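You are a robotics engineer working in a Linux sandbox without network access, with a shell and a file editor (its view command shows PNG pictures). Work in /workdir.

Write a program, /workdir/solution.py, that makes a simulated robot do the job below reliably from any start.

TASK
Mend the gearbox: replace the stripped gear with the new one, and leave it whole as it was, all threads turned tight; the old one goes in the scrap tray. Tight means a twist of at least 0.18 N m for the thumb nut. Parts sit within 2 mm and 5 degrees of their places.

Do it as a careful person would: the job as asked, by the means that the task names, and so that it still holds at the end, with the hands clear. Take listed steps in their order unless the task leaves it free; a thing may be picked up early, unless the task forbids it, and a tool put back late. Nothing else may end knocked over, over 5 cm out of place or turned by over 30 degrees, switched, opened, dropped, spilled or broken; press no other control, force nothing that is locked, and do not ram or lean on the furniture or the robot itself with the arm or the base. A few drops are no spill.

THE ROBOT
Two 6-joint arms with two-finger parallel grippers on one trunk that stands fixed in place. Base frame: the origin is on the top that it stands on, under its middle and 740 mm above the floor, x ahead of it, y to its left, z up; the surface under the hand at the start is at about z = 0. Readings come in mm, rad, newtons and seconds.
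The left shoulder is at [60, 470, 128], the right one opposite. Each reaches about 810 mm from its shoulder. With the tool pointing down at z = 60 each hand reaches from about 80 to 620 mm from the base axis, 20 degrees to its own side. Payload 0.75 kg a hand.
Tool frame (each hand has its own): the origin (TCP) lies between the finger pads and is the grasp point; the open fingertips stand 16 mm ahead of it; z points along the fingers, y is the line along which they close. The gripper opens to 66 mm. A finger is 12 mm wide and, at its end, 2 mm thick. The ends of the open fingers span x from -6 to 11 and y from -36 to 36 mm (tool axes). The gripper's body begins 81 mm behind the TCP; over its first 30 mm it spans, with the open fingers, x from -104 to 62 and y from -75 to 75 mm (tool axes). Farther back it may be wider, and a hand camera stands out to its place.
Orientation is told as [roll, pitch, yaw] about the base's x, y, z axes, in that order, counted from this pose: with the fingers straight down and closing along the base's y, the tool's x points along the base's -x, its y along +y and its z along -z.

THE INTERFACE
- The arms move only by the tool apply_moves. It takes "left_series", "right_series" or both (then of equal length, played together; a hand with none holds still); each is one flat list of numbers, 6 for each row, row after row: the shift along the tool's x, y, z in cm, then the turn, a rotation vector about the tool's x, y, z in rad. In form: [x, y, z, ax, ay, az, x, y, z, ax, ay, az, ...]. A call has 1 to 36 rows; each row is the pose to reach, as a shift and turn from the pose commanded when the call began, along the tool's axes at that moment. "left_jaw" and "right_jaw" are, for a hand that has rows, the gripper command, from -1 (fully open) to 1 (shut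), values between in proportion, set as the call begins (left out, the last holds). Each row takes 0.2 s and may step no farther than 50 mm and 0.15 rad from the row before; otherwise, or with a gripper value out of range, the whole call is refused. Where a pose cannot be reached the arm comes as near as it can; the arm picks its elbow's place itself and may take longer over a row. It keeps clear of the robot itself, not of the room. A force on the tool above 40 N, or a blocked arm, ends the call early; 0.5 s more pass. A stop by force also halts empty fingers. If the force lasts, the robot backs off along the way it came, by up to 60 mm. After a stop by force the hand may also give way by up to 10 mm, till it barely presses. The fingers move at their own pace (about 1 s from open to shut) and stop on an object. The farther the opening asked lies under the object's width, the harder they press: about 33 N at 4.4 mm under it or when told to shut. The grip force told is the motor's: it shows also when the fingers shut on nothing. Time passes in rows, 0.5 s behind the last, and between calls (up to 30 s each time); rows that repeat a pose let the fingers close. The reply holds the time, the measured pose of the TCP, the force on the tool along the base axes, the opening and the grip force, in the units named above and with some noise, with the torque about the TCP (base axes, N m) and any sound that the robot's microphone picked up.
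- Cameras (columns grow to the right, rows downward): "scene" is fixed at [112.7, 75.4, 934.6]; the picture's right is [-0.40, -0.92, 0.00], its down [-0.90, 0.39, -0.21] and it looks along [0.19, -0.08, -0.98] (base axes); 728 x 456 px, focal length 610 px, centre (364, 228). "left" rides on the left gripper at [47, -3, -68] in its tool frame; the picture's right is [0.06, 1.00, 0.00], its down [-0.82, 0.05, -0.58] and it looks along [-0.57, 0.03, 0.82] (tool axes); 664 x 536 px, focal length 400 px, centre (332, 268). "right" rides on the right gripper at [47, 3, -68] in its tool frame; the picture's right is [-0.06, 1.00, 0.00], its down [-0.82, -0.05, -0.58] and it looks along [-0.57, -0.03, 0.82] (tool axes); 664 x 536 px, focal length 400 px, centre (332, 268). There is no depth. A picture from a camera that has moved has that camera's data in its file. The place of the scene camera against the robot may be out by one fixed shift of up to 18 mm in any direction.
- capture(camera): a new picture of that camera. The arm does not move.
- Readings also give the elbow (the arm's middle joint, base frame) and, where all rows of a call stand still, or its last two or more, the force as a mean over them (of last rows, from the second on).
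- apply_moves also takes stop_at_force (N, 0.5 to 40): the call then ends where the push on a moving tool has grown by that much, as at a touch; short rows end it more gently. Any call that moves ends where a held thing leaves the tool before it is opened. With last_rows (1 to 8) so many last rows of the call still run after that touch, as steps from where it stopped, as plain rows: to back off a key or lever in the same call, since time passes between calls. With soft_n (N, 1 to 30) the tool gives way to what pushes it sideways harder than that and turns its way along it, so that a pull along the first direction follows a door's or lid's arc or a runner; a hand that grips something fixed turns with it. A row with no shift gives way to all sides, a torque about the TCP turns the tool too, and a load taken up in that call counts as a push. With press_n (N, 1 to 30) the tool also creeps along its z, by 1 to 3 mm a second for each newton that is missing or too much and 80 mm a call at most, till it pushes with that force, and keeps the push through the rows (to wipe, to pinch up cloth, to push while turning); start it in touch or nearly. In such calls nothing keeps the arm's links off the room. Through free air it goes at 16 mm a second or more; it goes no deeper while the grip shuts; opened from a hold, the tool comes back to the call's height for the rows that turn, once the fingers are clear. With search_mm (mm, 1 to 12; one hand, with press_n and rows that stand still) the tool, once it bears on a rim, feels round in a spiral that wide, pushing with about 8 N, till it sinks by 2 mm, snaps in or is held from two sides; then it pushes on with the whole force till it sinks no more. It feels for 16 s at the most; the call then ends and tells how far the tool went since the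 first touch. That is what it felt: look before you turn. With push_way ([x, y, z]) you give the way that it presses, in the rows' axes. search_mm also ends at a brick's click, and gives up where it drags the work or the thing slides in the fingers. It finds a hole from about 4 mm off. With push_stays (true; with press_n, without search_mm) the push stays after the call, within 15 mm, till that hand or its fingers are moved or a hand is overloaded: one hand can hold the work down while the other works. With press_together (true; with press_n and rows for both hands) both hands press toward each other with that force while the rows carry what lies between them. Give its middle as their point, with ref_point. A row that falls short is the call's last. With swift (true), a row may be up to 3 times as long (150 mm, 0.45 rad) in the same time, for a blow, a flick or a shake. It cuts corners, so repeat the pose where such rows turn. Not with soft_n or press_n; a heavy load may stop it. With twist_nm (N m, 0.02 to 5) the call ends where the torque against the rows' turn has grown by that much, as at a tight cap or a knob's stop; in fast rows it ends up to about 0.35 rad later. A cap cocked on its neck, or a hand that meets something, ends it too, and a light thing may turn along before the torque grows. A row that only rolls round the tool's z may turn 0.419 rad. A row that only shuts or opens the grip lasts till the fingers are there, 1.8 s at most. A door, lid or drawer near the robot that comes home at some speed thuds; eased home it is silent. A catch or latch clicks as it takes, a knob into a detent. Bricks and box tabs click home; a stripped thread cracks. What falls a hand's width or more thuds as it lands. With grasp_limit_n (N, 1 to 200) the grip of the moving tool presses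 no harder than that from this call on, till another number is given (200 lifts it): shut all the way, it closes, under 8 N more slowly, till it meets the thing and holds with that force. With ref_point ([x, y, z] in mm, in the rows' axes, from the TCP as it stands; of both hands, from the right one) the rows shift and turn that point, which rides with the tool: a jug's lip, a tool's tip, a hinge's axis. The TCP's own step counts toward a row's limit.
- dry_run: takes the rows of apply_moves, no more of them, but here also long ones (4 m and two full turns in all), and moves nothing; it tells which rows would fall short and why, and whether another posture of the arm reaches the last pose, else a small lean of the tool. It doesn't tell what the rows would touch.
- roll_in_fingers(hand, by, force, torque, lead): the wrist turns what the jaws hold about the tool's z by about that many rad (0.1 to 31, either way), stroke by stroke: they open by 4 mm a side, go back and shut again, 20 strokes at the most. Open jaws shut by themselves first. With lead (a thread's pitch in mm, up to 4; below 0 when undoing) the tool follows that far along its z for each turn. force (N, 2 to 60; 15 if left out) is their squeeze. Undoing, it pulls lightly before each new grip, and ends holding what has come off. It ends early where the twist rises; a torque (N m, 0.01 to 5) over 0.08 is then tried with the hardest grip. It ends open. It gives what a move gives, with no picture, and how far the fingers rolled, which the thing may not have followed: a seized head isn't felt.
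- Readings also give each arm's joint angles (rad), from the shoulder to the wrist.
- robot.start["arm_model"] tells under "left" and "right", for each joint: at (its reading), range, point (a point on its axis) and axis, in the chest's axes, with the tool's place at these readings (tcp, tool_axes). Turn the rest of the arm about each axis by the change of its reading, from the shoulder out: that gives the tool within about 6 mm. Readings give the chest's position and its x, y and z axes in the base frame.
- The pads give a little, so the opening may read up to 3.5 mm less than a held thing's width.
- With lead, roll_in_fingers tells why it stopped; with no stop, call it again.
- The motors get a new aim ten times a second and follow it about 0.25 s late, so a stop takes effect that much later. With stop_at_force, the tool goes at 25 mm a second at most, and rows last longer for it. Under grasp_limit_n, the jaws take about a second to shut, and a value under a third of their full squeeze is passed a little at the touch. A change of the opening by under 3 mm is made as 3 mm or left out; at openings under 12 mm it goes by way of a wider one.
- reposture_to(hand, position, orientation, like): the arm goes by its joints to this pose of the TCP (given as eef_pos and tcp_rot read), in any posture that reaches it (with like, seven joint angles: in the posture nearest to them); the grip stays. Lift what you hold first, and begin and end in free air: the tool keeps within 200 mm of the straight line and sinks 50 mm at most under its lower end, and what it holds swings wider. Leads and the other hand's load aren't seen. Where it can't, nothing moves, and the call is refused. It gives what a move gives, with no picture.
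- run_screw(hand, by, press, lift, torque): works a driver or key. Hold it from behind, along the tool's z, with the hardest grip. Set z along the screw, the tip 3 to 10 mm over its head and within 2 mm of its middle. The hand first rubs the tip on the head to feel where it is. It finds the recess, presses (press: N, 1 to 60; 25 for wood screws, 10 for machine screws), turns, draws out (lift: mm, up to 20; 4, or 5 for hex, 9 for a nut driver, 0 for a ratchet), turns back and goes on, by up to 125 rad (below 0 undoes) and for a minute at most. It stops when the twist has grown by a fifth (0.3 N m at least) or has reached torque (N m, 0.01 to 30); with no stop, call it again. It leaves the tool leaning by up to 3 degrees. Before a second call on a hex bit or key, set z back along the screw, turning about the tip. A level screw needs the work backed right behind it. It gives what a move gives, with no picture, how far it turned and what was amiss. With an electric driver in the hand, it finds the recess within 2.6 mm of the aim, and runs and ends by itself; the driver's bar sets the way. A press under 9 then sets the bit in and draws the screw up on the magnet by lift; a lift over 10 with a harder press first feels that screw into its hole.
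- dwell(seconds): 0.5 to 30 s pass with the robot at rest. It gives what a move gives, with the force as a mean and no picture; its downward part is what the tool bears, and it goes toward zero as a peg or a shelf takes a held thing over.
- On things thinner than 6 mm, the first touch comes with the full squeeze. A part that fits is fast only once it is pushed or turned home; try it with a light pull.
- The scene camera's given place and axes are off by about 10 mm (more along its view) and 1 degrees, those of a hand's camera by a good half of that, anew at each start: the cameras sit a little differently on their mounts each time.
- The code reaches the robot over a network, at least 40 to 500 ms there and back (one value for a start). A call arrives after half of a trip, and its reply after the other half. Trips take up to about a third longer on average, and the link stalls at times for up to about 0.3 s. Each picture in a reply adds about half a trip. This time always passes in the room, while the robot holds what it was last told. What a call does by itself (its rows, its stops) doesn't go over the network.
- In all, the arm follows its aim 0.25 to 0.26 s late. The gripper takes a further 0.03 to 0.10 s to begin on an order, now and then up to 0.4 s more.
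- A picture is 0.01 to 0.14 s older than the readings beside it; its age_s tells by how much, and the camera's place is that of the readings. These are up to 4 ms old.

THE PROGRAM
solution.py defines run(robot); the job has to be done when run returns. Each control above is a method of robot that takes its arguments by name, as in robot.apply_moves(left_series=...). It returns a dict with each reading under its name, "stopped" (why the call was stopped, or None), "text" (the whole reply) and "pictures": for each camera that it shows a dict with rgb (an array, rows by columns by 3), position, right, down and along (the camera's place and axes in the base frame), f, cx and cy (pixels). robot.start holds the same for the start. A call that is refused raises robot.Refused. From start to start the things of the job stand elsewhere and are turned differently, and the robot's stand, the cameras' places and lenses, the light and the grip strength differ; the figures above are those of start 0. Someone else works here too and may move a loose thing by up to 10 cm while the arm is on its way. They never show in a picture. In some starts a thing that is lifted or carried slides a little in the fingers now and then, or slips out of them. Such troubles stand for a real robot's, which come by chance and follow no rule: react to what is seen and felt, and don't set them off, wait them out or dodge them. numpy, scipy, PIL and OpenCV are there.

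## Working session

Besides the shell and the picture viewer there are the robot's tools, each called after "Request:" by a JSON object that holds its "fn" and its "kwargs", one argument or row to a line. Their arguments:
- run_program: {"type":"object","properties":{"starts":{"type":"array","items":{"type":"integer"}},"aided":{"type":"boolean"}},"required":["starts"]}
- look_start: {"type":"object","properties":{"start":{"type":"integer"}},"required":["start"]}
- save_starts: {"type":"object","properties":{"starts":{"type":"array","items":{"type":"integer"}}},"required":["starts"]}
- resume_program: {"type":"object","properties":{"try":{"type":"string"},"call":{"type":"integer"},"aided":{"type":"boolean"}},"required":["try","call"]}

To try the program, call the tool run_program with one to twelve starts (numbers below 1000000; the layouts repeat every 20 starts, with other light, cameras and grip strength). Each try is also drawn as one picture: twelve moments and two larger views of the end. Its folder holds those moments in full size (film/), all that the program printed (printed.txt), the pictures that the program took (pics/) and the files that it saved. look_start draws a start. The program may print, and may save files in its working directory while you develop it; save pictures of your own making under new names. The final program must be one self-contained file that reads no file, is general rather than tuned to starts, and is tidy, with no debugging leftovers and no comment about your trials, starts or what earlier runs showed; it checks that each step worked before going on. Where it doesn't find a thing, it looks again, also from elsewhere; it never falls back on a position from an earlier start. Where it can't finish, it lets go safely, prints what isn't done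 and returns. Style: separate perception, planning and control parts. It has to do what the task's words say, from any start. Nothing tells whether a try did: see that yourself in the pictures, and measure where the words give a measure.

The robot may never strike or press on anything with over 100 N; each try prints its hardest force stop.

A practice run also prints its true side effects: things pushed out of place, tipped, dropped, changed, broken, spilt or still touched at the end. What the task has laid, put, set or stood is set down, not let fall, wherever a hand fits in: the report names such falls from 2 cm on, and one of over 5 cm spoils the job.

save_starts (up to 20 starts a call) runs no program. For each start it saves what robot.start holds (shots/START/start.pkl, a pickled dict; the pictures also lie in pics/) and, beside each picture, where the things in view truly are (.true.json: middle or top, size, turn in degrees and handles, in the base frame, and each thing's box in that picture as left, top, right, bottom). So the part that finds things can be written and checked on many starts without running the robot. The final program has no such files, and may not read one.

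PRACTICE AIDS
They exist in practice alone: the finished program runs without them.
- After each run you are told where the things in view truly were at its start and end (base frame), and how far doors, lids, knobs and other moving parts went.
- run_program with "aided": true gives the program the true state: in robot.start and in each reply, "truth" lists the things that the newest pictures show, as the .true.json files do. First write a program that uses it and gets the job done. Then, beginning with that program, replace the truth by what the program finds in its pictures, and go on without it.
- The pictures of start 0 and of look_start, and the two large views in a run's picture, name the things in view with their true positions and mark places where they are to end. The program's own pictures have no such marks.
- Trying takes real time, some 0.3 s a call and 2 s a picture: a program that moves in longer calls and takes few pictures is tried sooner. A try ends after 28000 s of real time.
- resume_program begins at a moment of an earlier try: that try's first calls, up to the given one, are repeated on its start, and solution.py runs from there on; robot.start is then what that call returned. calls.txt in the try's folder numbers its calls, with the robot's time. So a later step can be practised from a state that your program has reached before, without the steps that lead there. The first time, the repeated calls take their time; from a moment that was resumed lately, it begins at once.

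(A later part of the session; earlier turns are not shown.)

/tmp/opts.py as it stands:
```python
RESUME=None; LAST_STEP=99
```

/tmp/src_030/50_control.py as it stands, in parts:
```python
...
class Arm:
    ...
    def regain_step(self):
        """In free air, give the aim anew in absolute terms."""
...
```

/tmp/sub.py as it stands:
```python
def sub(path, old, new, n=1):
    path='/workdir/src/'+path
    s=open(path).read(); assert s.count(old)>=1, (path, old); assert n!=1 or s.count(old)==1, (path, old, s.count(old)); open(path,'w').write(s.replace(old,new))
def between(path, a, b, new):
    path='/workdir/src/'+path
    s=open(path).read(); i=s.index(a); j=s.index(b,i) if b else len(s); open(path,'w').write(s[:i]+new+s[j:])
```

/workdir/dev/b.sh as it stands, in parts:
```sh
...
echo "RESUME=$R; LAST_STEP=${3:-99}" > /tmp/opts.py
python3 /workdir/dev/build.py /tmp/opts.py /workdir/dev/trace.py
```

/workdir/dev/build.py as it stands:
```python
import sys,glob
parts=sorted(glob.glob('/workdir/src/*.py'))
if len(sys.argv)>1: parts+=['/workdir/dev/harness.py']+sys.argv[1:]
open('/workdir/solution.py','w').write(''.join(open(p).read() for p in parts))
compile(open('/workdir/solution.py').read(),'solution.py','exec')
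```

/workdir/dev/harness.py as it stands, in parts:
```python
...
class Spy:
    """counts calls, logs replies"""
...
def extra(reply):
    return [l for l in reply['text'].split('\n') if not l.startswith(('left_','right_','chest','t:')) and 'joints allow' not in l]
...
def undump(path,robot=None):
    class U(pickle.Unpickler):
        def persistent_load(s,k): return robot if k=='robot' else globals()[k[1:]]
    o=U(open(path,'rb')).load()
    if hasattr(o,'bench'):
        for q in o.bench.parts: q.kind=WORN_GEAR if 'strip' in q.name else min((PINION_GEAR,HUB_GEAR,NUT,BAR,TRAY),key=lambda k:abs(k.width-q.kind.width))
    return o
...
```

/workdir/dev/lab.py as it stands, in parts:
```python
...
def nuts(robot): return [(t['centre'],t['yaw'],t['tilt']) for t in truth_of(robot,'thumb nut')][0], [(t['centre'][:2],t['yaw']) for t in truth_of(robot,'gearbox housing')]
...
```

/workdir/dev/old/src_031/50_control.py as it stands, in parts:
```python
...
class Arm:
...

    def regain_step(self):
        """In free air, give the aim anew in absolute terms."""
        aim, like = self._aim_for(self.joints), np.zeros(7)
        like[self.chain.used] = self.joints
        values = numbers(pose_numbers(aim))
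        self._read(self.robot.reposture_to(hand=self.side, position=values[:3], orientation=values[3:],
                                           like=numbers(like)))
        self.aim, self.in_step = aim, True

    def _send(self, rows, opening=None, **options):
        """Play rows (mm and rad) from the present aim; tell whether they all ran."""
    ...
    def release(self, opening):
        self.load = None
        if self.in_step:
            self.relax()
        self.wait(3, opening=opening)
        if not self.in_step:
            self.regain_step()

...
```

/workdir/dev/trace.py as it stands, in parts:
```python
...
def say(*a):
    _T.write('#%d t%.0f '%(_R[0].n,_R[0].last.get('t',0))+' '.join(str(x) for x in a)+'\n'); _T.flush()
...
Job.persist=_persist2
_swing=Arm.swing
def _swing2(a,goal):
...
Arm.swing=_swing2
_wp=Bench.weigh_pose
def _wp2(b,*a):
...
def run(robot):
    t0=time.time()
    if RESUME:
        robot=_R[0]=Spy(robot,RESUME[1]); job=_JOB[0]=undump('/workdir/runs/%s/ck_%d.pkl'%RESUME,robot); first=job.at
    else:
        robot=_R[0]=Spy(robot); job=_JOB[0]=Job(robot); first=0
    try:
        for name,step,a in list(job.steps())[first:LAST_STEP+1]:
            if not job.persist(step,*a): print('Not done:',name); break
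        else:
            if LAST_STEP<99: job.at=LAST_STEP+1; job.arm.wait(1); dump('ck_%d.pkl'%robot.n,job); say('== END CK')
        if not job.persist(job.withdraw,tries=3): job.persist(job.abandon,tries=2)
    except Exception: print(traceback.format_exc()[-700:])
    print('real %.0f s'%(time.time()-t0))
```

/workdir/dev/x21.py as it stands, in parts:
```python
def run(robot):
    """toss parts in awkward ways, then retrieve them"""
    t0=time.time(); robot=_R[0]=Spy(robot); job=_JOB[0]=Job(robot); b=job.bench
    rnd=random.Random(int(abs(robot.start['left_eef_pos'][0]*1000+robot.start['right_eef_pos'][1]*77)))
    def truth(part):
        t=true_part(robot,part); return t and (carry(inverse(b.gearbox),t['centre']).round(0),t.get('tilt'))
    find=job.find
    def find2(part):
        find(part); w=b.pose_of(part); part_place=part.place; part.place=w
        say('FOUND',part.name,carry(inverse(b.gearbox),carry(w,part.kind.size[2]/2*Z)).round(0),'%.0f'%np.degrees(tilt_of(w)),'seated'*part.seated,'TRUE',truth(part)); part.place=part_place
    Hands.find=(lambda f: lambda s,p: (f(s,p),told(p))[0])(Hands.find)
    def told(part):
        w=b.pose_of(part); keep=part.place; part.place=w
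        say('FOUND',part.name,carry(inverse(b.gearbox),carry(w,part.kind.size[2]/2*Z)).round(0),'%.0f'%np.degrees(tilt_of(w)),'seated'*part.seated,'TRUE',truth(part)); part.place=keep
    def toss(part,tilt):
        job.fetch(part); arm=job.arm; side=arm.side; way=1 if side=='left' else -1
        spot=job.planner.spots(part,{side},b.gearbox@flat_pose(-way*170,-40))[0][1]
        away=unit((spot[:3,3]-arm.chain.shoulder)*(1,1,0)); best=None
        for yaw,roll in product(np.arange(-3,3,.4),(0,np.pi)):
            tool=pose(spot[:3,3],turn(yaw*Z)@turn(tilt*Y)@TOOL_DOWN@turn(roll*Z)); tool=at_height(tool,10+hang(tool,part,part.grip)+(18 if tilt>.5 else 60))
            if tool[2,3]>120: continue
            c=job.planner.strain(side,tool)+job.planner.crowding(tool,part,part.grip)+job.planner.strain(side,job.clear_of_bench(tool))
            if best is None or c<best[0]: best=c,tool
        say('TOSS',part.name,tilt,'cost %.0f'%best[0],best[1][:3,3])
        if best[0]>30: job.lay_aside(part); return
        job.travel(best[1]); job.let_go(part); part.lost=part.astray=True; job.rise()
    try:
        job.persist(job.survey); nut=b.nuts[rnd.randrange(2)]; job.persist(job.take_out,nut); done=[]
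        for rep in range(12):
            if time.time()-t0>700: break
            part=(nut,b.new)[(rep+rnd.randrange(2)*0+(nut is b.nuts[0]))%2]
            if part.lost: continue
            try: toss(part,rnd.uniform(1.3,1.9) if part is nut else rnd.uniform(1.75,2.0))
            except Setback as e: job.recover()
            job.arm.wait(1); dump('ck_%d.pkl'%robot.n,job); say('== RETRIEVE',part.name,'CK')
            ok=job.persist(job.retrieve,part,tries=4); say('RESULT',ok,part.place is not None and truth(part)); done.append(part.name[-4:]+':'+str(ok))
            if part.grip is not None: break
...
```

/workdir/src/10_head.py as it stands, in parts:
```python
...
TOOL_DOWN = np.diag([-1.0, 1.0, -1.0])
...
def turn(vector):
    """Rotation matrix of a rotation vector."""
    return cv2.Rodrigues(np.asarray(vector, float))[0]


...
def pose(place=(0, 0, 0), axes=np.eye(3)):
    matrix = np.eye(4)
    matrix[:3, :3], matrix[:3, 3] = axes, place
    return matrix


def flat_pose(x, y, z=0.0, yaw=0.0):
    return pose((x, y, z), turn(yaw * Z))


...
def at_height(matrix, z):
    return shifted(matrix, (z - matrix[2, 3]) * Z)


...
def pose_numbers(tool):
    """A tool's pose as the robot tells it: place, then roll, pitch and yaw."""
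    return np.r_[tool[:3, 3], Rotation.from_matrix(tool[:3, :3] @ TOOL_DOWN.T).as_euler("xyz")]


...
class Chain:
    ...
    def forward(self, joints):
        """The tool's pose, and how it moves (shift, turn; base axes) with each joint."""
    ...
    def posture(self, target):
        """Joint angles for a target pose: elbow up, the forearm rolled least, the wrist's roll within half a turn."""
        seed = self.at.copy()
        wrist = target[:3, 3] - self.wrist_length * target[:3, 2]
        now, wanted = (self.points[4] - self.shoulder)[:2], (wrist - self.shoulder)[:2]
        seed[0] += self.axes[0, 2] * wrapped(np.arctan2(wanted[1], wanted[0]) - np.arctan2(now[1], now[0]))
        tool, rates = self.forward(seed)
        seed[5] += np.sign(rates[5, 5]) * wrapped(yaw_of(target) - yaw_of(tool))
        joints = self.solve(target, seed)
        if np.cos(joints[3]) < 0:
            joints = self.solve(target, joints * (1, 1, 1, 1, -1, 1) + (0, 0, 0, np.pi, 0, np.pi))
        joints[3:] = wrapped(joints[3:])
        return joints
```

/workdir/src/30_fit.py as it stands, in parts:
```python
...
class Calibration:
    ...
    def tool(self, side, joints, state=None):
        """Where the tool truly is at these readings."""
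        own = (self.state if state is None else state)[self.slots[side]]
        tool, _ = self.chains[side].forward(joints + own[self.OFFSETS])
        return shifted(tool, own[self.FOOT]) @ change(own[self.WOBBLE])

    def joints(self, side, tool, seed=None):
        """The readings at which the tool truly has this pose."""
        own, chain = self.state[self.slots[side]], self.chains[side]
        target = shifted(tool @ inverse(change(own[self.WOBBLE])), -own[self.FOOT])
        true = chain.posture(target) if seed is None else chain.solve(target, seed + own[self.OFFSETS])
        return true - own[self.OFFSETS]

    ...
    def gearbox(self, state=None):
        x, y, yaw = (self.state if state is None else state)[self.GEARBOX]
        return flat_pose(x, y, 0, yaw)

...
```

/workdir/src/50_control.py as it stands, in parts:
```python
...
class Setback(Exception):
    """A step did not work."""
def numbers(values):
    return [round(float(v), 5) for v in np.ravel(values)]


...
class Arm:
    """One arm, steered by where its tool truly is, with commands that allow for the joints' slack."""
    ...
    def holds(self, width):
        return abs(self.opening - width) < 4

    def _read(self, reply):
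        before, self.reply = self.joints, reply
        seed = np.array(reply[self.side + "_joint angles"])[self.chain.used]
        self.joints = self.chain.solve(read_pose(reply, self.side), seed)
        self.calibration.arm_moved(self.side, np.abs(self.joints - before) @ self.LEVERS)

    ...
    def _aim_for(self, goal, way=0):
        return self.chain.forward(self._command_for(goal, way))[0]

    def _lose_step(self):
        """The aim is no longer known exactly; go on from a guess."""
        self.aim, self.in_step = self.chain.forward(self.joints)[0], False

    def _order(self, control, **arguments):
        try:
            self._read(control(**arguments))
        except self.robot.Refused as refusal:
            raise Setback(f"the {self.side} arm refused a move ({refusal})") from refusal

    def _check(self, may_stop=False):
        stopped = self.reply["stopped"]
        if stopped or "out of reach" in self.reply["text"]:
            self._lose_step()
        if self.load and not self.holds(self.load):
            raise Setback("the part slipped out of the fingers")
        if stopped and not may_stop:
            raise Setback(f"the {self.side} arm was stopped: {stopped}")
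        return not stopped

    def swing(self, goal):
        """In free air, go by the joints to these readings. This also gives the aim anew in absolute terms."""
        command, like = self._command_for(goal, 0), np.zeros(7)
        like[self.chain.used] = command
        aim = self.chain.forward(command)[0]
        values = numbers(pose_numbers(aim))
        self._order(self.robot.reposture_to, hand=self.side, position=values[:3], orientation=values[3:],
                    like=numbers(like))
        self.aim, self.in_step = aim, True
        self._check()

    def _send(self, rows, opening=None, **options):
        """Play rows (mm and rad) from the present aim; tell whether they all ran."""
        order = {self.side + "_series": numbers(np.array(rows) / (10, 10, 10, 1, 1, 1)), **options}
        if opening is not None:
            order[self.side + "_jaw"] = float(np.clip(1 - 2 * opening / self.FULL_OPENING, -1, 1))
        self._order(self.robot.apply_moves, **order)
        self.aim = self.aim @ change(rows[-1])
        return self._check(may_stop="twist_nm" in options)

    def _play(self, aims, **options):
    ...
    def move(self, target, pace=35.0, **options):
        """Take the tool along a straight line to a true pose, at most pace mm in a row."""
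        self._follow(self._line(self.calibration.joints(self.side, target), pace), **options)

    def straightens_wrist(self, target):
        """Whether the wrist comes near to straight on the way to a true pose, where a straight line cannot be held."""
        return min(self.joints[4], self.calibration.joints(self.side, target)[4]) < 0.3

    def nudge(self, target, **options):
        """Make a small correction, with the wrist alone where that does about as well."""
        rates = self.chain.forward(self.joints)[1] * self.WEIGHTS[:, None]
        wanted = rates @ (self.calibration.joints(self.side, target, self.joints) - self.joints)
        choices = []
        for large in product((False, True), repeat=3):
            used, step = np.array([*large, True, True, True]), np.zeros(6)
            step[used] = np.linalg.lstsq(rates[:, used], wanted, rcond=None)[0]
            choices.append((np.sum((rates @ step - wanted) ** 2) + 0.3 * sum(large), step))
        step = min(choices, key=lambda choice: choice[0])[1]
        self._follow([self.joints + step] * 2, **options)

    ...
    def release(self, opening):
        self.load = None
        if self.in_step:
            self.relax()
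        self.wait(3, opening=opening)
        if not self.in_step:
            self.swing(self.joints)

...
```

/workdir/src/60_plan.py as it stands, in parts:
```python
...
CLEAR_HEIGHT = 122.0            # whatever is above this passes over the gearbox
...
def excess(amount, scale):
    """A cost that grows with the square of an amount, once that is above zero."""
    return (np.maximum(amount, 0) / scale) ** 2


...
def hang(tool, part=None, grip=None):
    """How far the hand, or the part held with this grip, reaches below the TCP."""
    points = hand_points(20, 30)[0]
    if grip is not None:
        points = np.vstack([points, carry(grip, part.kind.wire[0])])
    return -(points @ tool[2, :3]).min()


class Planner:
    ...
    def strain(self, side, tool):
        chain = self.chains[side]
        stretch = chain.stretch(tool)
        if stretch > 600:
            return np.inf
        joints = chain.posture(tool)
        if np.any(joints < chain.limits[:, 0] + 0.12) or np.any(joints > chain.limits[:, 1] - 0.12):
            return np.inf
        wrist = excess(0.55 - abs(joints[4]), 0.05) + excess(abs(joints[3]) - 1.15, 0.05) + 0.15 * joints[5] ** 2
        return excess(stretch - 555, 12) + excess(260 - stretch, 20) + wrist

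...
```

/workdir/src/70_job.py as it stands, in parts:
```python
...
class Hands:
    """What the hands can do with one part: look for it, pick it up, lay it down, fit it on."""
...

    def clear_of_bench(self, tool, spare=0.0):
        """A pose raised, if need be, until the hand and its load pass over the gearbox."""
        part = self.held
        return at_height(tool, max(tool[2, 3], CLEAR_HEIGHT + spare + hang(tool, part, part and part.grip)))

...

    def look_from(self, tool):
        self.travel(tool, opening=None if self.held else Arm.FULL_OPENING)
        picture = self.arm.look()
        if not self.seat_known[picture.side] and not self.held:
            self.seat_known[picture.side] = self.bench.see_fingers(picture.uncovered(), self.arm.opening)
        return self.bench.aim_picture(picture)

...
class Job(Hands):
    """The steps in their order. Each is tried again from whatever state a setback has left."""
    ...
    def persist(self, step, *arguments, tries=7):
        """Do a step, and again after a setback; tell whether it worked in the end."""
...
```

Request:
{"fn": "run_program", "kwargs": {
  "starts": [140,141,144,149],
  "aided": true
}}

```text
start 140: the program ran to its end; ended at 442 s after 213 calls; force stops 0; side effects: gb nut is still touched; picture: runs/032_start140/film.png
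truly, at the start (base frame, mm): gearbox housing middle [326.0, 35.0, 58.0], turned -100.0 degrees; new gear middle [167.0, 261.0, 16.0], turned -119.0 degrees; blue gear middle [312.0, 48.0, 65.0], turned -100.0 degrees; red gear middle [305.0, 10.0, 73.0], turned -100.0 degrees; bridge bar middle [312.0, 48.0, 89.0], turned -100.0 degrees; thumb nut middle [328.0, 141.0, 100.0], turned -100.0 degrees; thumb nut middle [296.0, -45.0, 100.0], turned -100.0 degrees; stripped gear middle [318.0, 86.0, 57.0], turned -100.0 degrees; scrap top [324.0, -168.0, 14.0], turned -90.0 degrees; scrap tray middle [324.0, -168.0, 23.0], turned -90.0 degrees; repair board middle [325.0, 100.0, 9.0], turned -90.0 degrees; gearbox leaflet middle [581.0, 70.0, 133.0], turned -89.0 degrees; duster middle [374.0, -421.0, 16.0], its own corners [[296.0, -471.0, 1.0], [269.0, -395.0, 10.0], [463.0, -411.0, 1.0], [377.0, -510.0, 4.0]], 30% lying open
truly, at the end (base frame, mm): gearbox housing middle [326.0, 35.0, 58.0], turned -100.0 degrees; new gear middle [167.0, 261.0, 16.0], turned -119.0 degrees; blue gear middle [312.0, 48.0, 65.0], turned -100.0 degrees; red gear middle [305.0, 10.0, 73.0], turned -100.0 degrees; bridge bar middle [312.0, 48.0, 89.0], turned -100.0 degrees; thumb nut middle [328.0, 141.0, 100.0], turned -100.0 degrees; thumb nut middle [295.0, 13.0, 275.0], turned 44.0 degrees; stripped gear middle [318.0, 86.0, 57.0], turned -100.0 degrees; scrap top [324.0, -168.0, 14.0], turned -90.0 degrees; repair board middle [325.0, 100.0, 9.0], turned -90.0 degrees; scrap tray middle [324.0, -168.0, 23.0], turned -90.0 degrees; orange club t-shirt middle [350.0, 613.0, 39.0], its own corners (two of the hem, then the upper outer ends) [[355.0, 694.0, 6.0], [373.0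, 618.0, 5.0], [252.0, 597.0, 5.0], [423.0, 674.0, 7.0]], the middle of its top edge [298.0, 521.0, 6.0], 17% lying open; gearbox leaflet middle [581.0, 70.0, 133.0], turned -89.0 degrees; laundry tub middle [340.0, 622.0, 45.0], turned 180.0 degrees
Setback: the left arm refused a move (it found no way there; nothing moved).
Setback: the left arm refused a move (it found no way there; nothing moved).
Setback: the left arm refused a move (it found no way there; nothing moved).
Setback: the left arm refused a move (it found no way there; nothing moved).
Setback: the left arm refused a move (it found no way there; nothing moved).
Setback: the left arm refused a move (it found no way there; nothing moved).
 nut:False
real 633 s

start 141: the program ran to its end; ended at 270 s after 135 calls; force stops 0; side effects: gb first is still touched; picture: runs/032_start141/film.png
truly, at the start (base frame, mm): gearbox housing middle [319.0, 55.0, 58.0], turned -81.0 degrees; new gear middle [339.0, 263.0, 20.0], turned -61.0 degrees; blue gear middle [301.0, 63.0, 65.0], turned -81.0 degrees; red gear middle [307.0, 24.0, 73.0], turned -81.0 degrees; bridge bar middle [301.0, 63.0, 89.0], turned -81.0 degrees; thumb nut middle [285.0, 155.0, 100.0], turned -81.0 degrees; thumb nut middle [316.0, -30.0, 100.0], turned -81.0 degrees; stripped gear middle [294.0, 101.0, 57.0], turned -81.0 degrees; scrap top [368.0, -200.0, 14.0], turned -88.0 degrees; scrap tray middle [368.0, -200.0, 23.0], turned -88.0 degrees; repair board middle [360.0, 68.0, 9.0], turned -88.0 degrees; gearbox leaflet middle [647.0, 22.0, 133.0], turned -83.0 degrees; duster middle [425.0, -471.0, 16.0], its own corners [[347.0, -521.0, 1.0], [319.0, -444.0, 10.0], [513.0, -461.0, 1.0], [427.0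, -560.0, 4.0]], 30% lying open
truly, at the end (base frame, mm): gearbox housing middle [318.0, 55.0, 58.0], turned -81.0 degrees; new gear middle [338.0, 263.0, 132.0], turned -61.0 degrees; blue gear middle [301.0, 63.0, 65.0], turned -81.0 degrees; red gear middle [307.0, 24.0, 73.0], turned -81.0 degrees; bridge bar middle [301.0, 63.0, 89.0], turned -81.0 degrees; thumb nut middle [254.0, 261.0, 17.0], turned -73.0 degrees; thumb nut middle [316.0, -30.0, 100.0], turned -81.0 degrees; stripped gear middle [294.0, 101.0, 57.0], turned -81.0 degrees; scrap top [368.0, -200.0, 14.0], turned -88.0 degrees; repair board middle [360.0, 68.0, 9.0], turned -88.0 degrees; duster middle [425.0, -471.0, 16.0], its own corners [[347.0, -521.0, 1.0], [319.0, -444.0, 10.0], [513.0, -461.0, 1.0], [427.0, -560.0, 4.0]], 30% lying open; orange club t-shirt middle [400.0, 563.0, 39.0], its own corners (two of the hem, then the upper outer ends) [[404.0, 644.0, 6.0], [423.0, 568.0, 5.0], [301.0, 547.0, 5.0], [473.0, 624.0, 7.0]], the middle of its top edge [347.0, 471.0, 6.0], 17% lying open; laundry tub middle [390.0, 572.0, 45.0], turned -180.0 degrees; scrap tray middle [368.0, -200.0, 23.0], turned -88.0 degrees; gearbox leaflet middle [647.0, 22.0, 133.0], turned -83.0 degrees
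Traceback (most recent call last):
  File "solution.py", line 2328, in run
    try: toss(part,rnd.uniform(1.3,1.9) if part is nut else rnd.uniform(1.75,2.0))
         ~~~~^^^^^^^^^^^^^^^^^^^^^^^^^^^^^^^^^^^^^^^^^^^^^^^^^^^^^^^^^^^^^^^^^^^^^
  File "solution.py", line 2319, in toss
    say('TOSS',part.name,tilt,'cost %.0f'%best[0],best[1][:3,3])
                                          ~~~~^^^
TypeError: 'NoneType' object is not subscriptable

real 370 s

start 144: the program ran to its end; ended at 429 s after 221 calls; force stops 0; side effects: gb nut is still touched; picture: runs/032_start144/film.png
truly, at the start (base frame, mm): gearbox housing middle [381.0, -17.0, 58.0], turned -102.0 degrees; new gear middle [353.0, 188.0, 24.0], turned 133.0 degrees; blue gear middle [367.0, -4.0, 65.0], turned -102.0 degrees; red gear middle [359.0, -42.0, 73.0], turned -102.0 degrees; bridge bar middle [367.0, -4.0, 89.0], turned -102.0 degrees; thumb nut middle [386.0, 88.0, 100.0], turned -102.0 degrees; thumb nut middle [348.0, -96.0, 100.0], turned -102.0 degrees; stripped gear middle [375.0, 34.0, 57.0], turned -102.0 degrees; scrap top [385.0, -257.0, 14.0], turned -89.0 degrees; scrap tray middle [385.0, -257.0, 23.0], turned -89.0 degrees; repair board middle [380.0, 11.0, 9.0], turned -89.0 degrees; gearbox leaflet middle [656.0, 24.0, 133.0], turned -90.0 degrees; duster middle [424.0, -521.0, 16.0], its own corners [[346.0, -571.0, 1.0], [319.0, -495.0, 10.0], [513.0, -511.0, 1.0], [427.0, -610.0, 4.0]], 30% lying open
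truly, at the end (base frame, mm): gearbox housing middle [381.0, -17.0, 58.0], turned -102.0 degrees; new gear middle [353.0, 188.0, 24.0], turned 133.0 degrees; blue gear middle [367.0, -4.0, 65.0], turned -102.0 degrees; red gear middle [359.0, -42.0, 73.0], turned -102.0 degrees; bridge bar middle [367.0, -4.0, 89.0], turned -102.0 degrees; thumb nut middle [386.0, 88.0, 100.0], turned -102.0 degrees; thumb nut middle [292.0, 10.0, 275.0], turned 0.0 degrees; stripped gear middle [375.0, 34.0, 57.0], turned -102.0 degrees; scrap top [385.0, -257.0, 14.0], turned -89.0 degrees; repair board middle [380.0, 11.0, 9.0], turned -89.0 degrees; orange club t-shirt middle [400.0, 513.0, 39.0], its own corners (two of the hem, then the upper outer ends) [[405.0, 594.0, 6.0], [423.0, 518.0, 5.0], [302.0, 497.0, 5.0], [473.0, 574.0, 7.0]], the middle of its top edge [348.0, 421.0, 6.0], 17% lying open; laundry tub middle [390.0, 522.0, 45.0], turned 180.0 degrees; scrap tray middle [385.0, -257.0, 23.0], turned -89.0 degrees; gearbox leaflet middle [656.0, 24.0, 133.0], turned -90.0 degrees
Setback: the left arm refused a move (it found no way there; nothing moved).
Setback: the left arm refused a move (it found no way there; nothing moved).
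Setback: the left arm refused a move (it found no way there; nothing moved).
Setback: the left arm refused a move (it found no way there; nothing moved).
Setback: the left arm refused a move (it found no way there; nothing moved).
Setback: the left arm refused a move (it found no way there; nothing moved).
 nut:False
real 618 s

start 149: the program ran to its end; ended at 299 s after 143 calls; force stops 0; side effects: gb first is still touched; picture: runs/032_start149/film.png
truly, at the start (base frame, mm): gearbox housing middle [324.0, -116.0, 58.0], turned -115.0 degrees; new gear middle [286.0, 163.0, 20.0], turned 17.0 degrees; blue gear middle [313.0, -100.0, 65.0], turned -115.0 degrees; red gear middle [297.0, -136.0, 73.0], turned -115.0 degrees; bridge bar middle [313.0, -100.0, 89.0], turned -115.0 degrees; thumb nut middle [352.0, -15.0, 100.0], turned -115.0 degrees; thumb nut middle [273.0, -186.0, 100.0], turned -115.0 degrees; stripped gear middle [329.0, -65.0, 57.0], turned -115.0 degrees; scrap top [329.0, -344.0, 14.0], turned -89.0 degrees; orange club t-shirt middle [350.0, 463.0, 39.0], its own corners (two of the hem, then the upper outer ends) [[355.0, 544.0, 6.0], [373.0, 468.0, 5.0], [252.0, 447.0, 5.0], [423.0, 524.0, 7.0]], the middle of its top edge [298.0, 371.0, 6.0], 17% lying open; laundry tub middle [340.0, 472.0, 45.0], turned 180.0 degrees; scrap tray middle [329.0, -344.0, 23.0], turned -89.0 degrees; repair board middle [325.0, -76.0, 9.0], turned -89.0 degrees; duster middle [374.0, -571.0, 16.0], its own corners [[296.0, -621.0, 1.0], [269.0, -545.0, 10.0], [463.0, -561.0, 1.0], [377.0, -660.0, 4.0]], 30% lying open
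truly, at the end (base frame, mm): gearbox housing middle [324.0, -117.0, 58.0], turned -115.0 degrees; new gear middle [287.0, 163.0, 131.0], turned 17.0 degrees; blue gear middle [313.0, -101.0, 65.0], turned -115.0 degrees; red gear middle [297.0, -136.0, 73.0], turned -115.0 degrees; bridge bar middle [313.0, -101.0, 89.0], turned -115.0 degrees; thumb nut middle [350.0, -258.0, 17.0], turned -144.0 degrees; thumb nut middle [273.0, -186.0, 100.0], turned -115.0 degrees; stripped gear middle [329.0, -65.0, 57.0], turned -115.0 degrees; scrap top [329.0, -344.0, 14.0], turned -89.0 degrees; scrap tray middle [329.0, -344.0, 23.0], turned -89.0 degrees; repair board middle [325.0, -76.0, 9.0], turned -89.0 degrees; orange club t-shirt middle [350.0, 463.0, 39.0], its own corners (two of the hem, then the upper outer ends) [[355.0, 544.0, 6.0], [373.0, 468.0, 5.0], [252.0, 447.0, 5.0], [423.0, 524.0, 7.0]], the middle of its top edge [298.0, 371.0, 6.0], 17% lying open; laundry tub middle [340.0, 472.0, 45.0], turned 180.0 degrees; duster middle [374.0, -571.0, 16.0], its own corners [[296.0, -621.0, 1.0], [269.0, -545.0, 10.0], [463.0, -561.0, 1.0], [377.0, -660.0, 4.0]], 30% lying open; gearbox leaflet middle [599.0, -29.0, 133.0], turned -94.0 degrees
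Traceback (most recent call last):
  File "solution.py", line 2328, in run
    try: toss(part,rnd.uniform(1.3,1.9) if part is nut else rnd.uniform(1.75,2.0))
         ~~~~^^^^^^^^^^^^^^^^^^^^^^^^^^^^^^^^^^^^^^^^^^^^^^^^^^^^^^^^^^^^^^^^^^^^^
  File "solution.py", line 2319, in toss
    say('TOSS',part.name,tilt,'cost %.0f'%best[0],best[1][:3,3])
                                          ~~~~^^^
TypeError: 'NoneType' object is not subscriptable

real 387 s
```

```bash
cd /workdir; for r in 140 144; do grep -a "TOSS\|FOUND\|RESULT\|!!\|swing\|hand_over\|rescue\|tip_down\|RETRIEVE\|settle" runs/032_start$r/trace.txt | sed -n '/TOSS/,$p' | cut -c1-190 | head -16; grep -a -B1 REFUSED runs/032_start$r/replies.txt | head -2; done; grep -a "TOSS\|FOUND\|RESULT" runs/032_start14[19]/trace.txt
```

```text
#135 t270 TOSS right nut 1.3988351544443727 cost 0 [ 226.   -135.    116.61]
#141 t284 == RETRIEVE right nut CK
#154 t323 FOUND right nut [187. -58.  18.] 180  TRUE (array([183., -54.,  17.]), 180)
#154 t323   choose_rescue right nut = right [-0.   0.   3.5]
#160 t343   settle 0 0.65 stretch 386
#165 t354 > hand_over right nut
#172 t372 !! hand_over the left arm refused a move (it found no way there; nothing moved)
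#173 t374 > hand_over right nut
#180 t387 !! hand_over the left arm refused a move (it found no way there; nothing moved)
#181 t389 > hand_over right nut
#188 t400 !! hand_over the left arm refused a move (it found no way there; nothing moved)
#189 t402 > hand_over right nut
#196 t414 !! hand_over the left arm refused a move (it found no way there; nothing moved)
#196 t414 RESULT False False
#197 t416 > hand_over right nut
#204 t427 !! hand_over the left arm refused a move (it found no way there; nothing moved)
#168 reposture_to {'hand': 'left', 'position': [279.70349, 109.0097, 336.01706], 'orientation': [2.40652, -0.93796, 2.35001], 'like': [0.6665, -0.01758, 0.0, 2.23357, -0.84485, -1.42601, 0.26938]}
REFUSED it found no way there; nothing moved
#141 t265 TOSS right nut 1.484253654811953 cost 4 [ 277.   -180.     88.57]
#148 t282 == RETRIEVE right nut CK
#161 t319 FOUND right nut [192. -64.  19.] 180  TRUE (array([192., -63.,  17.]), 180)
#161 t319   choose_rescue right nut = right [-0.   0.   3.5]
#168 t338   settle 1 0.67 stretch 369
#173 t349 > hand_over right nut
#180 t364 !! hand_over the left arm refused a move (it found no way there; nothing moved)
#181 t365 > hand_over right nut
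#188 t378 !! hand_over the left arm refused a move (it found no way there; nothing moved)
#189 t379 > hand_over right nut
#196 t390 !! hand_over the left arm refused a move (it found no way there; nothing moved)
#197 t392 > hand_over right nut
#204 t402 !! hand_over the left arm refused a move (it found no way there; nothing moved)
#204 t402 RESULT False False
#205 t404 > hand_over right nut
#212 t415 !! hand_over the left arm refused a move (it found no way there; nothing moved)
#176 reposture_to {'hand': 'left', 'position': [286.34334, 114.31536, 343.72205], 'orientation': [2.55496, -0.96966, 2.22315], 'like': [0.66069, -0.02391, 0.0, 2.23708, -0.79992, -1.4331, 0.3452]}
REFUSED it found no way there; nothing moved
```

```bash
cd /workdir; grep -a -A1 "^#16[4-9] " runs/032_start140/replies.txt | cut -c1-420; sed -n 164,170p runs/032_start140/calls.txt | cut -c1-200
cat > dev/x22.py <<'E'

def run(robot):
    robot=_R[0]=Spy(robot,167); job=_JOB[0]=undump('/workdir/runs/032_start140/ck_141.pkl',robot); cal=job.bench.calibration
    r=robot.dwell(seconds=0.5); L,R=job.arms['left'],job.arms['right']
    for a in (L,R): a._read(r); a._lose_step(); a.load=None
    rest=L.joints.copy(); print('giver',R.joints,R.tool[:3,3],R.tool[:3,2],'taker',L.joints)
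    def attempt(label,q):
        try: L.swing(q); print(label,q,'OK lag',(1000*(L.joints-q)).round(0),'lever',L.chain.forward(q)[1][2].round(0)); return True
        except Setback as e: print(label,q,'refused'); return False
    take=R.tool@pose(axes=turn(np.pi*Y)@turn(np.pi/2*Z))
    for flip in (0,np.pi):
        for back in (100,150,200,260):
            t=take@flat_pose(0,0,0,flip)@pose(-back*Z); q=cal.joints('left',t)
            if attempt('flip %.0f back %d'%(flip,back),q):
                rows=[[0,0,k,0,0,0] for k in range(2,int(back/10)+1,2)]
                print('   dry:',' '.join(extra(robot.dry_run(left_series=numbers(rows))))[:400]); attempt('home',rest); break
    for lean in (1.2,1.57,1.8):
        for roll in (0,1.57,-1.57,3.14):
            t=pose((290,200,290),turn(-lean*X)@TOOL_DOWN@turn(roll*Z)); q=cal.joints('left',t)
            if attempt('lean %.1f roll %.1f'%(lean,roll),q): attempt('home',rest)
E
python3 dev/build.py /tmp/opts.py dev/trace.py dev/x22.py
```

```text
#164 apply_moves {'right_series': '27 rows last [-0.5412, -0.1789, -9.18204, -0.00506, -0.00587, -0.00945]'}
   t: 354.0 | eef_pos: [215.1, -122.9, 140.4] | tcp_rot: [-0.021, -0.051, 2.198] | wrist_force: [0.5, 1.1, -2.7] | ft_torque: [0.06, -0.01, -0.01] | gripper_width: 23.5 | grasp_force: 33.1 | joint angles: [1.133, 0.079, 0.0, 1.77, 0.035, 1.25, -1.073]
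#165 capture {'camera': 'right'}
#166 apply_moves {'right_series': '25 rows last [-5.94195, -14.26637, -12.961, -0.26578, -1.19204, 1.58954]'}
   t: 363.9 | eef_pos: [299.3, 0.4, 289.4] | tcp_rot: [1.115, -0.41, 0.15] | wrist_force: [1.2, 0.0, 1.3] | mean force: [0.29, -0.38, 0.68] | ft_torque: [-0.03, 0.0, 0.06] | gripper_width: 23.5 | grasp_force: 33.4 | joint angles: [0.894, 0.051, 0.0, 1.703, 1.121, 0.649, -0.195]
#167 capture {'camera': 'right'}
#168 reposture_to {'hand': 'left', 'position': [279.70349, 109.0097, 336.01706], 'orientation': [2.40652, -0.93796, 2.35001], 'like': [0.6665, -0.01758, 0.0, 2.23357, -0.84485, -1.42601, 0.26938]}
REFUSED it found no way there; nothing moved
#169 apply_moves {'left_series': '1 rows last [-0.22325, -0.20771, 0.02434, -4e-05, -0.00273, -6e-05]'}
   t: 365.6 | eef_pos: [263.3, 383.2, 276.2] | tcp_rot: [0.037, -0.03, -0.017] | wrist_force: [-2.2, 1.7, -2.3] | ft_torque: [0.03, 0.04, -0.04] | gripper_width: 66.1 | grasp_force: 0.1 | joint angles: [0.445, -0.452, 0.0, 1.848, -0.047, 1.733, 0.419]
164 354.0 s apply_moves
165 354.2 s capture
166 363.9 s apply_moves
167 364.1 s capture
168 365.6 s apply_moves
169 367.3 s apply_moves
170 370.3 s apply_moves
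```

Request:
{"fn": "resume_program", "kwargs": {
  "try": "032_start140",
  "call": 167,
  "aided": true
}}

```text
start 140: the program ran to its end; ended at 423 s after 29 calls; force stops 0; side effects: gb nut is still touched; picture: runs/033_start140/film.png
truly, at the start (base frame, mm): gearbox housing middle [326.0, 35.0, 58.0], turned -100.0 degrees; new gear middle [167.0, 261.0, 16.0], turned -119.0 degrees; blue gear middle [312.0, 48.0, 65.0], turned -100.0 degrees; red gear middle [305.0, 10.0, 73.0], turned -100.0 degrees; bridge bar middle [312.0, 48.0, 89.0], turned -100.0 degrees; thumb nut middle [328.0, 141.0, 100.0], turned -100.0 degrees; thumb nut middle [296.0, -45.0, 100.0], turned -100.0 degrees; stripped gear middle [318.0, 86.0, 57.0], turned -100.0 degrees; scrap top [324.0, -168.0, 14.0], turned -90.0 degrees; scrap tray middle [324.0, -168.0, 23.0], turned -90.0 degrees; repair board middle [325.0, 100.0, 9.0], turned -90.0 degrees; gearbox leaflet middle [581.0, 70.0, 133.0], turned -89.0 degrees; duster middle [374.0, -421.0, 16.0], its own corners [[296.0, -471.0, 1.0], [269.0, -395.0, 10.0], [463.0, -411.0, 1.0], [377.0, -510.0, 4.0]], 30% lying open
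truly, at the end (base frame, mm): gearbox housing middle [326.0, 35.0, 58.0], turned -100.0 degrees; new gear middle [167.0, 261.0, 16.0], turned -119.0 degrees; blue gear middle [312.0, 48.0, 65.0], turned -100.0 degrees; red gear middle [305.0, 10.0, 73.0], turned -100.0 degrees; bridge bar middle [312.0, 48.0, 89.0], turned -100.0 degrees; thumb nut middle [328.0, 141.0, 100.0], turned -100.0 degrees; thumb nut middle [293.0, 15.0, 273.0], turned 44.0 degrees; stripped gear middle [318.0, 86.0, 57.0], turned -100.0 degrees; scrap top [324.0, -168.0, 14.0], turned -90.0 degrees; repair board middle [325.0, 100.0, 9.0], turned -90.0 degrees; scrap tray middle [324.0, -168.0, 23.0], turned -90.0 degrees; orange club t-shirt middle [350.0, 613.0, 39.0], its own corners (two of the hem, then the upper outer ends) [[355.0, 694.0, 6.0], [373.0, 618.0, 5.0], [252.0, 597.0, 5.0], [423.0, 674.0, 7.0]], the middle of its top edge [298.0, 521.0, 6.0], 17% lying open; gearbox leaflet middle [581.0, 70.0, 133.0], turned -89.0 degrees; laundry tub middle [340.0, 622.0, 45.0], turned 180.0 degrees
 0.29  2.39 -0.9  -1.74 -0.02] refused
flip 3 back 200 [ 0.45  0.34  2.47 -1.05 -1.87 -0.09] refused
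flip 3 back 260 [ 0.25  0.42  2.52 -1.29 -1.98 -0.2 ] refused
lean 1.2 roll 0.0 [ 0.36 -0.35  2.15  1.22  1.15 -0.11] OK lag [ 6. -6. -9. -1. -0.  1.] lever [  -0. -310. -357.  166.   14.   -0.]
home [ 0.44 -0.46  1.85 -0.05  1.73  0.42] OK lag [-10.   7.   8.  10.  -4. -12.] lever [  -0. -220. -299.   -9.   -4.    0.]
lean 1.2 roll 1.6 [ 0.36 -0.35  2.15  1.22  1.15 -1.68] OK lag [  4.  -3. -12.  -6.   3.   4.] lever [  -0. -310. -357.  166.   14.    0.]
home [ 0.44 -0.46  1.85 -0.05  1.73  0.42] OK lag [-7.  8.  8.  3. -2. -8.] lever [  -0. -220. -299.   -9.   -4.    0.]
lean 1.2 roll -1.6 [ 0.36 -0.35  2.15  1.22  1.15  1.46] OK lag [  5.  -6. -10.  -5.  -1.  -8.] lever [  -0. -310. -357.  166.   14.   -0.]
home [ 0.44 -0.46  1.85 -0.05  1.73  0.42] OK lag [-8.  9.  5.  6. -2.  1.] lever [  -0. -220. -299.   -9.   -4.    0.]
lean 1.2 roll 3.1 [ 0.36 -0.35  2.15  1.22  1.15  3.03] OK lag [  5.  -4.  -9.   1.   4. -19.] lever [  -0. -310. -357.  166.   14.    0.]
home [ 0.44 -0.46  1.85 -0.05  1.73  0.42] OK lag [-8.  8.  8.  2. -3.  6.] lever [  -0. -220. -299.   -9.   -4.    0.]
lean 1.6 roll 0.0 [ 0.31 -0.27  2.34 -1.47 -1.32  2.61] OK lag [  6.  -2. -10.   1.   3.  -6.] lever [  -0. -293. -316.  169.  -97.   -0.]
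home [ 0.44 -0.46  1.85 -0.05  1.73  0.42] OK lag [ 3.  6.  8.  2. -4.  1.] lever [  -0. -220. -299.   -9.   -4.    0.]
lean 1.6 roll 1.6 [ 0.31 -0.27  2.34 -1.47 -1.32  1.04] OK lag [  5.  -2. -12.   1.   2.  -3.] lever [  -0. -293. -316.  169.  -97.    0.]
home [ 0.44 -0.46  1.85 -0.05  1.73  0.42] OK lag [ -8.  -3.   7.   2.  -5. -11.] lever [  -0. -220. -299.   -9.   -4.    0.]
lean 1.6 roll -1.6 [ 0.31 -0.27  2.34 -1.47 -1.32 -2.1 ] OK lag [  7.   4. -11.   3.   7.   9.] lever [  -0. -293. -316.  169.  -97.   -0.]
home [ 0.44 -0.46  1.85 -0.05  1.73  0.42] OK lag [-5.  5.  9. -3. -5. -6.] lever [  -0. -220. -299.   -9.   -4.    0.]
lean 1.6 roll 3.1 [ 0.31 -0.27  2.34 -1.47 -1.32 -0.53] OK lag [  7.  -5. -11.   3.   8.   2.] lever [  -0. -293. -316.  169.  -97.    0.]
home [ 0.44 -0.46  1.85 -0.05  1.73  0.42] OK lag [ 6.  6.  7. -3. -2. -5.] lever [  -0. -220. -299.   -9.   -4.    0.]
lean 1.8 roll 0.0 [ 0.33 -0.16  2.42 -1.24 -1.49  2.39] refused
lean 1.8 roll 1.6 [ 0.33 -0.16  2.42 -1.24 -1.49  0.82] refused
lean 1.8 roll -1.6 [ 0.33 -0.16  2.42 -1.23 -1.49 -2.33] refused
lean 1.8 roll 3.1 [ 0.33 -0.16  2.42 -1.23 -1.49 -0.75] refused
```

```bash
cd /workdir; python3 - <<'E'
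exec(open('/tmp/sub.py').read())
sub('10_head.py','elbow up, the forearm rolled least, the wrist\'s roll within half a turn','elbow up, the wrist bent its usual way, each roll within half a turn')
sub('10_head.py','if np.cos(joints[3]) < 0:','if joints[4] < 0:')
between('50_control.py','    def straightens_wrist','    def nudge','')
between('50_control.py','    def swing(self','    def _send(self','''    def regain_step(self):
        """In free air, give the aim anew in absolute terms."""
        aim, like = self._aim_for(self.joints), np.zeros(7)
        like[self.chain.used] = self.joints
        values = numbers(pose_numbers(aim))
        self._order(self.robot.reposture_to, hand=self.side, position=values[:3], orientation=values[3:],
                    like=numbers(like))
        self.aim, self.in_step = aim, True

''')
between('50_control.py','    def _check(self','    def regain_step','')
sub('50_control.py','''        return self._check(may_stop="twist_nm" in options)
''','''        stopped = self.reply["stopped"]
        if stopped or "out of reach" in self.reply["text"]:
            self._lose_step()
        if self.load and not self.holds(self.load):
            raise Setback("the part slipped out of the fingers")
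        if stopped and "twist_nm" not in options:
            raise Setback(f"the {self.side} arm was stopped: {stopped}")
        return not stopped
''')
sub('50_control.py','self.swing(self.joints)','self.regain_step()')
between('70_job.py','    def clear_of_bench','    def look_from','''    def clear_of_bench(self, tool):
        """A pose raised, if need be, until the hand and its load pass over the gearbox."""
        part = self.held
        return at_height(tool, max(tool[2, 3], CLEAR_HEIGHT + hang(tool, part, part and part.grip)))

    def rise(self, pace=20):
        """Go straight up until the hand and its load are clear of the gearbox."""
        clear = self.clear_of_bench(self.arm.tool)
        if self.arm.tool[2, 3] < clear[2, 3] - 6:
            self.arm.move(clear, pace, free=False)
        if not self.arm.in_step:
            self.arm.regain_step()

    def travel(self, target, **options):
        """Go to a pose by a way that is clear of everything on the bench."""
        clear = self.clear_of_bench(target)
        self.rise()
        self.arm.move(clear, 45, rest=2, **options)
        if target[2, 3] < clear[2, 3]:
            self.arm.move(target, 25, rest=2)

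''')
sub('60_plan.py','excess(0.55 - abs(joints[4]), 0.05) + excess(abs(joints[3]) - 1.15, 0.05)','excess(0.55 - joints[4], 0.05) + excess(abs(joints[3]) - 2.0, 0.15)')
p='/workdir/dev/trace.py'; s=open(p).read()
s=s[:s.index('_swing=Arm.swing')]+s[s.index('_wp=Bench'):]
open(p,'w').write(s)
p='/workdir/dev/x21.py'; s=open(p).read()
s=s.replace("""    t0=time.time(); robot=_R[0]=Spy(robot); job=_JOB[0]=Job(robot); b=job.bench
    rnd=random.Random(int(abs(robot.start['left_eef_pos'][0]*1000+robot.start['right_eef_pos'][1]*77)))
""","""    t0=time.time(); robot=_R[0]=Spy(robot,RESUME[1] if RESUME else 0)
    job=_JOB[0]=undump('/workdir/runs/%s/ck_%d.pkl'%RESUME,robot) if RESUME else Job(robot); b=job.bench
    rnd=random.Random(int(abs(robot.start['left_eef_pos'][0]*1000+robot.start['right_eef_pos'][1]*77)))
""")
s=s[:s.index("    find=job.find")]+s[s.index("    Hands.find="):]
s=s.replace("if tool[2,3]>120: continue","if tool[2,3]>150: continue").replace("""        say('TOSS'""","""        if best is None: best=99,tool
        say('TOSS'""")
s=s.replace("""        job.persist(job.survey); nut=b.nuts[rnd.randrange(2)]; job.persist(job.take_out,nut); done=[]
""","""        done=[]
        if RESUME:
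            nut=[n for n in b.nuts if not n.seated][0]
            for part in b.parts:
                if part.astray: ok=job.persist(job.retrieve,part,tries=2); say('RESULT',ok,part.place is not None and truth(part)); done.append(str(ok))
            if job.held: raise Exception('held')
        else: job.persist(job.survey); nut=b.nuts[rnd.randrange(2)]; job.persist(job.take_out,nut)
""")
s=s.replace("t0>700","t0>LAST_STEP").replace("[-600:]","[-300:]")
open(p,'w').write(s)
E
OMP_NUM_THREADS=1 python3 dev/z7.py 2>&1 | grep  "meet\|!!" | sort | uniq | head -8
echo "RESUME=('032_start140',141); LAST_STEP=330" > /tmp/opts.py; python3 dev/build.py /tmp/opts.py dev/trace.py dev/drops.py dev/x21.py
```

```text
      meet [ 0.    1.   -0.01] [ 0.87  0.1   1.95  2.06  0.82 -0.67]  [ 0.   -1.    0.01] [0.82 0.06 2.03 2.07 0.89 0.87] 3s
      meet [ 0.   -0.97 -0.23] [ 0.88  0.05  1.85  1.62  0.68 -0.64]  [-0.48  0.88  0.  ] [0.67 0.32 1.64 1.64 1.41 0.71] 3s
      meet [ 0.   -0.97 -0.23] [ 0.88  0.05  1.85  1.62  0.68 -0.64]  [-0.48  0.88  0.  ] [0.69 0.33 1.64 1.65 1.39 0.71] 3s
      meet [ 0.   -0.97 -0.23] [ 0.88  0.05  1.85  1.62  0.68 -0.64]  [-0.48  0.88  0.  ] [0.69 0.33 1.64 1.65 1.39 0.71] 4s
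      meet [ 0.   -1.   -0.01] [ 0.87  0.1   1.95  2.06  0.82 -0.67]  [0.   1.   0.01] [0.81 0.04 2.05 2.06 0.9  0.88] 3s
      meet [ 0.   -1.   -0.01] [ 0.87  0.1   1.95  2.06  0.82 -0.67]  [0.   1.   0.01] [0.82 0.05 2.03 2.07 0.89 0.87] 3s
      meet [ 0.   -1.   -0.01] [ 0.87  0.1   1.95  2.06  0.82 -0.67]  [0.   1.   0.01] [0.82 0.06 2.03 2.07 0.89 0.87] 3s
      meet [ 0.   -1.   -0.01] [0.87 0.1  1.95 2.06 0.82 0.51]  [ 0.09  0.97 -0.21] [ 0.88 -0.03  1.96  1.73  0.59 -0.73] 3s
```

Request:
{"fn": "resume_program", "kwargs": {
  "try": "032_start140",
  "call": 141,
  "aided": true
}}

```text
start 140: the program ran to its end; ended at 596 s after 127 calls; force stops 0; side effects: none; picture: runs/034_start140/film.png
truly, at the start (base frame, mm): gearbox housing middle [326.0, 35.0, 58.0], turned -100.0 degrees; new gear middle [167.0, 261.0, 16.0], turned -119.0 degrees; blue gear middle [312.0, 48.0, 65.0], turned -100.0 degrees; red gear middle [305.0, 10.0, 73.0], turned -100.0 degrees; bridge bar middle [312.0, 48.0, 89.0], turned -100.0 degrees; thumb nut middle [328.0, 141.0, 100.0], turned -100.0 degrees; thumb nut middle [296.0, -45.0, 100.0], turned -100.0 degrees; stripped gear middle [318.0, 86.0, 57.0], turned -100.0 degrees; scrap top [324.0, -168.0, 14.0], turned -90.0 degrees; scrap tray middle [324.0, -168.0, 23.0], turned -90.0 degrees; repair board middle [325.0, 100.0, 9.0], turned -90.0 degrees; gearbox leaflet middle [581.0, 70.0, 133.0], turned -89.0 degrees; duster middle [374.0, -421.0, 16.0], its own corners [[296.0, -471.0, 1.0], [269.0, -395.0, 10.0], [463.0, -411.0, 1.0], [377.0, -510.0, 4.0]], 30% lying open
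truly, at the end (base frame, mm): gearbox housing middle [326.0, 35.0, 58.0], turned -100.0 degrees; new gear middle [167.0, 261.0, 16.0], turned -119.0 degrees; blue gear middle [312.0, 48.0, 65.0], turned -100.0 degrees; red gear middle [305.0, 10.0, 73.0], turned -100.0 degrees; bridge bar middle [312.0, 48.0, 89.0], turned -100.0 degrees; thumb nut middle [328.0, 141.0, 100.0], turned -100.0 degrees; thumb nut middle [220.0, -121.0, 17.0], turned 86.0 degrees; stripped gear middle [318.0, 86.0, 57.0], turned -100.0 degrees; scrap top [324.0, -168.0, 14.0], turned -90.0 degrees; duster middle [374.0, -421.0, 16.0], its own corners [[296.0, -471.0, 1.0], [269.0, -395.0, 10.0], [463.0, -411.0, 1.0], [377.0, -510.0, 4.0]], 30% lying open; scrap tray middle [324.0, -168.0, 23.0], turned -90.0 degrees; orange club t-shirt middle [350.0, 613.0, 39.0], its own corners (two of the hem, then the upper outer ends) [[355.0, 694.0, 6.0], [373.0, 618.0, 5.0], [252.0, 597.0, 5.0], [423.0, 674.0, 7.0]], the middle of its top edge [298.0, 521.0, 6.0], 17% lying open; laundry tub middle [340.0, 622.0, 45.0], turned 180.0 degrees; repair board middle [325.0, 100.0, 9.0], turned -90.0 degrees
True  nut:True
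real 356 s
```

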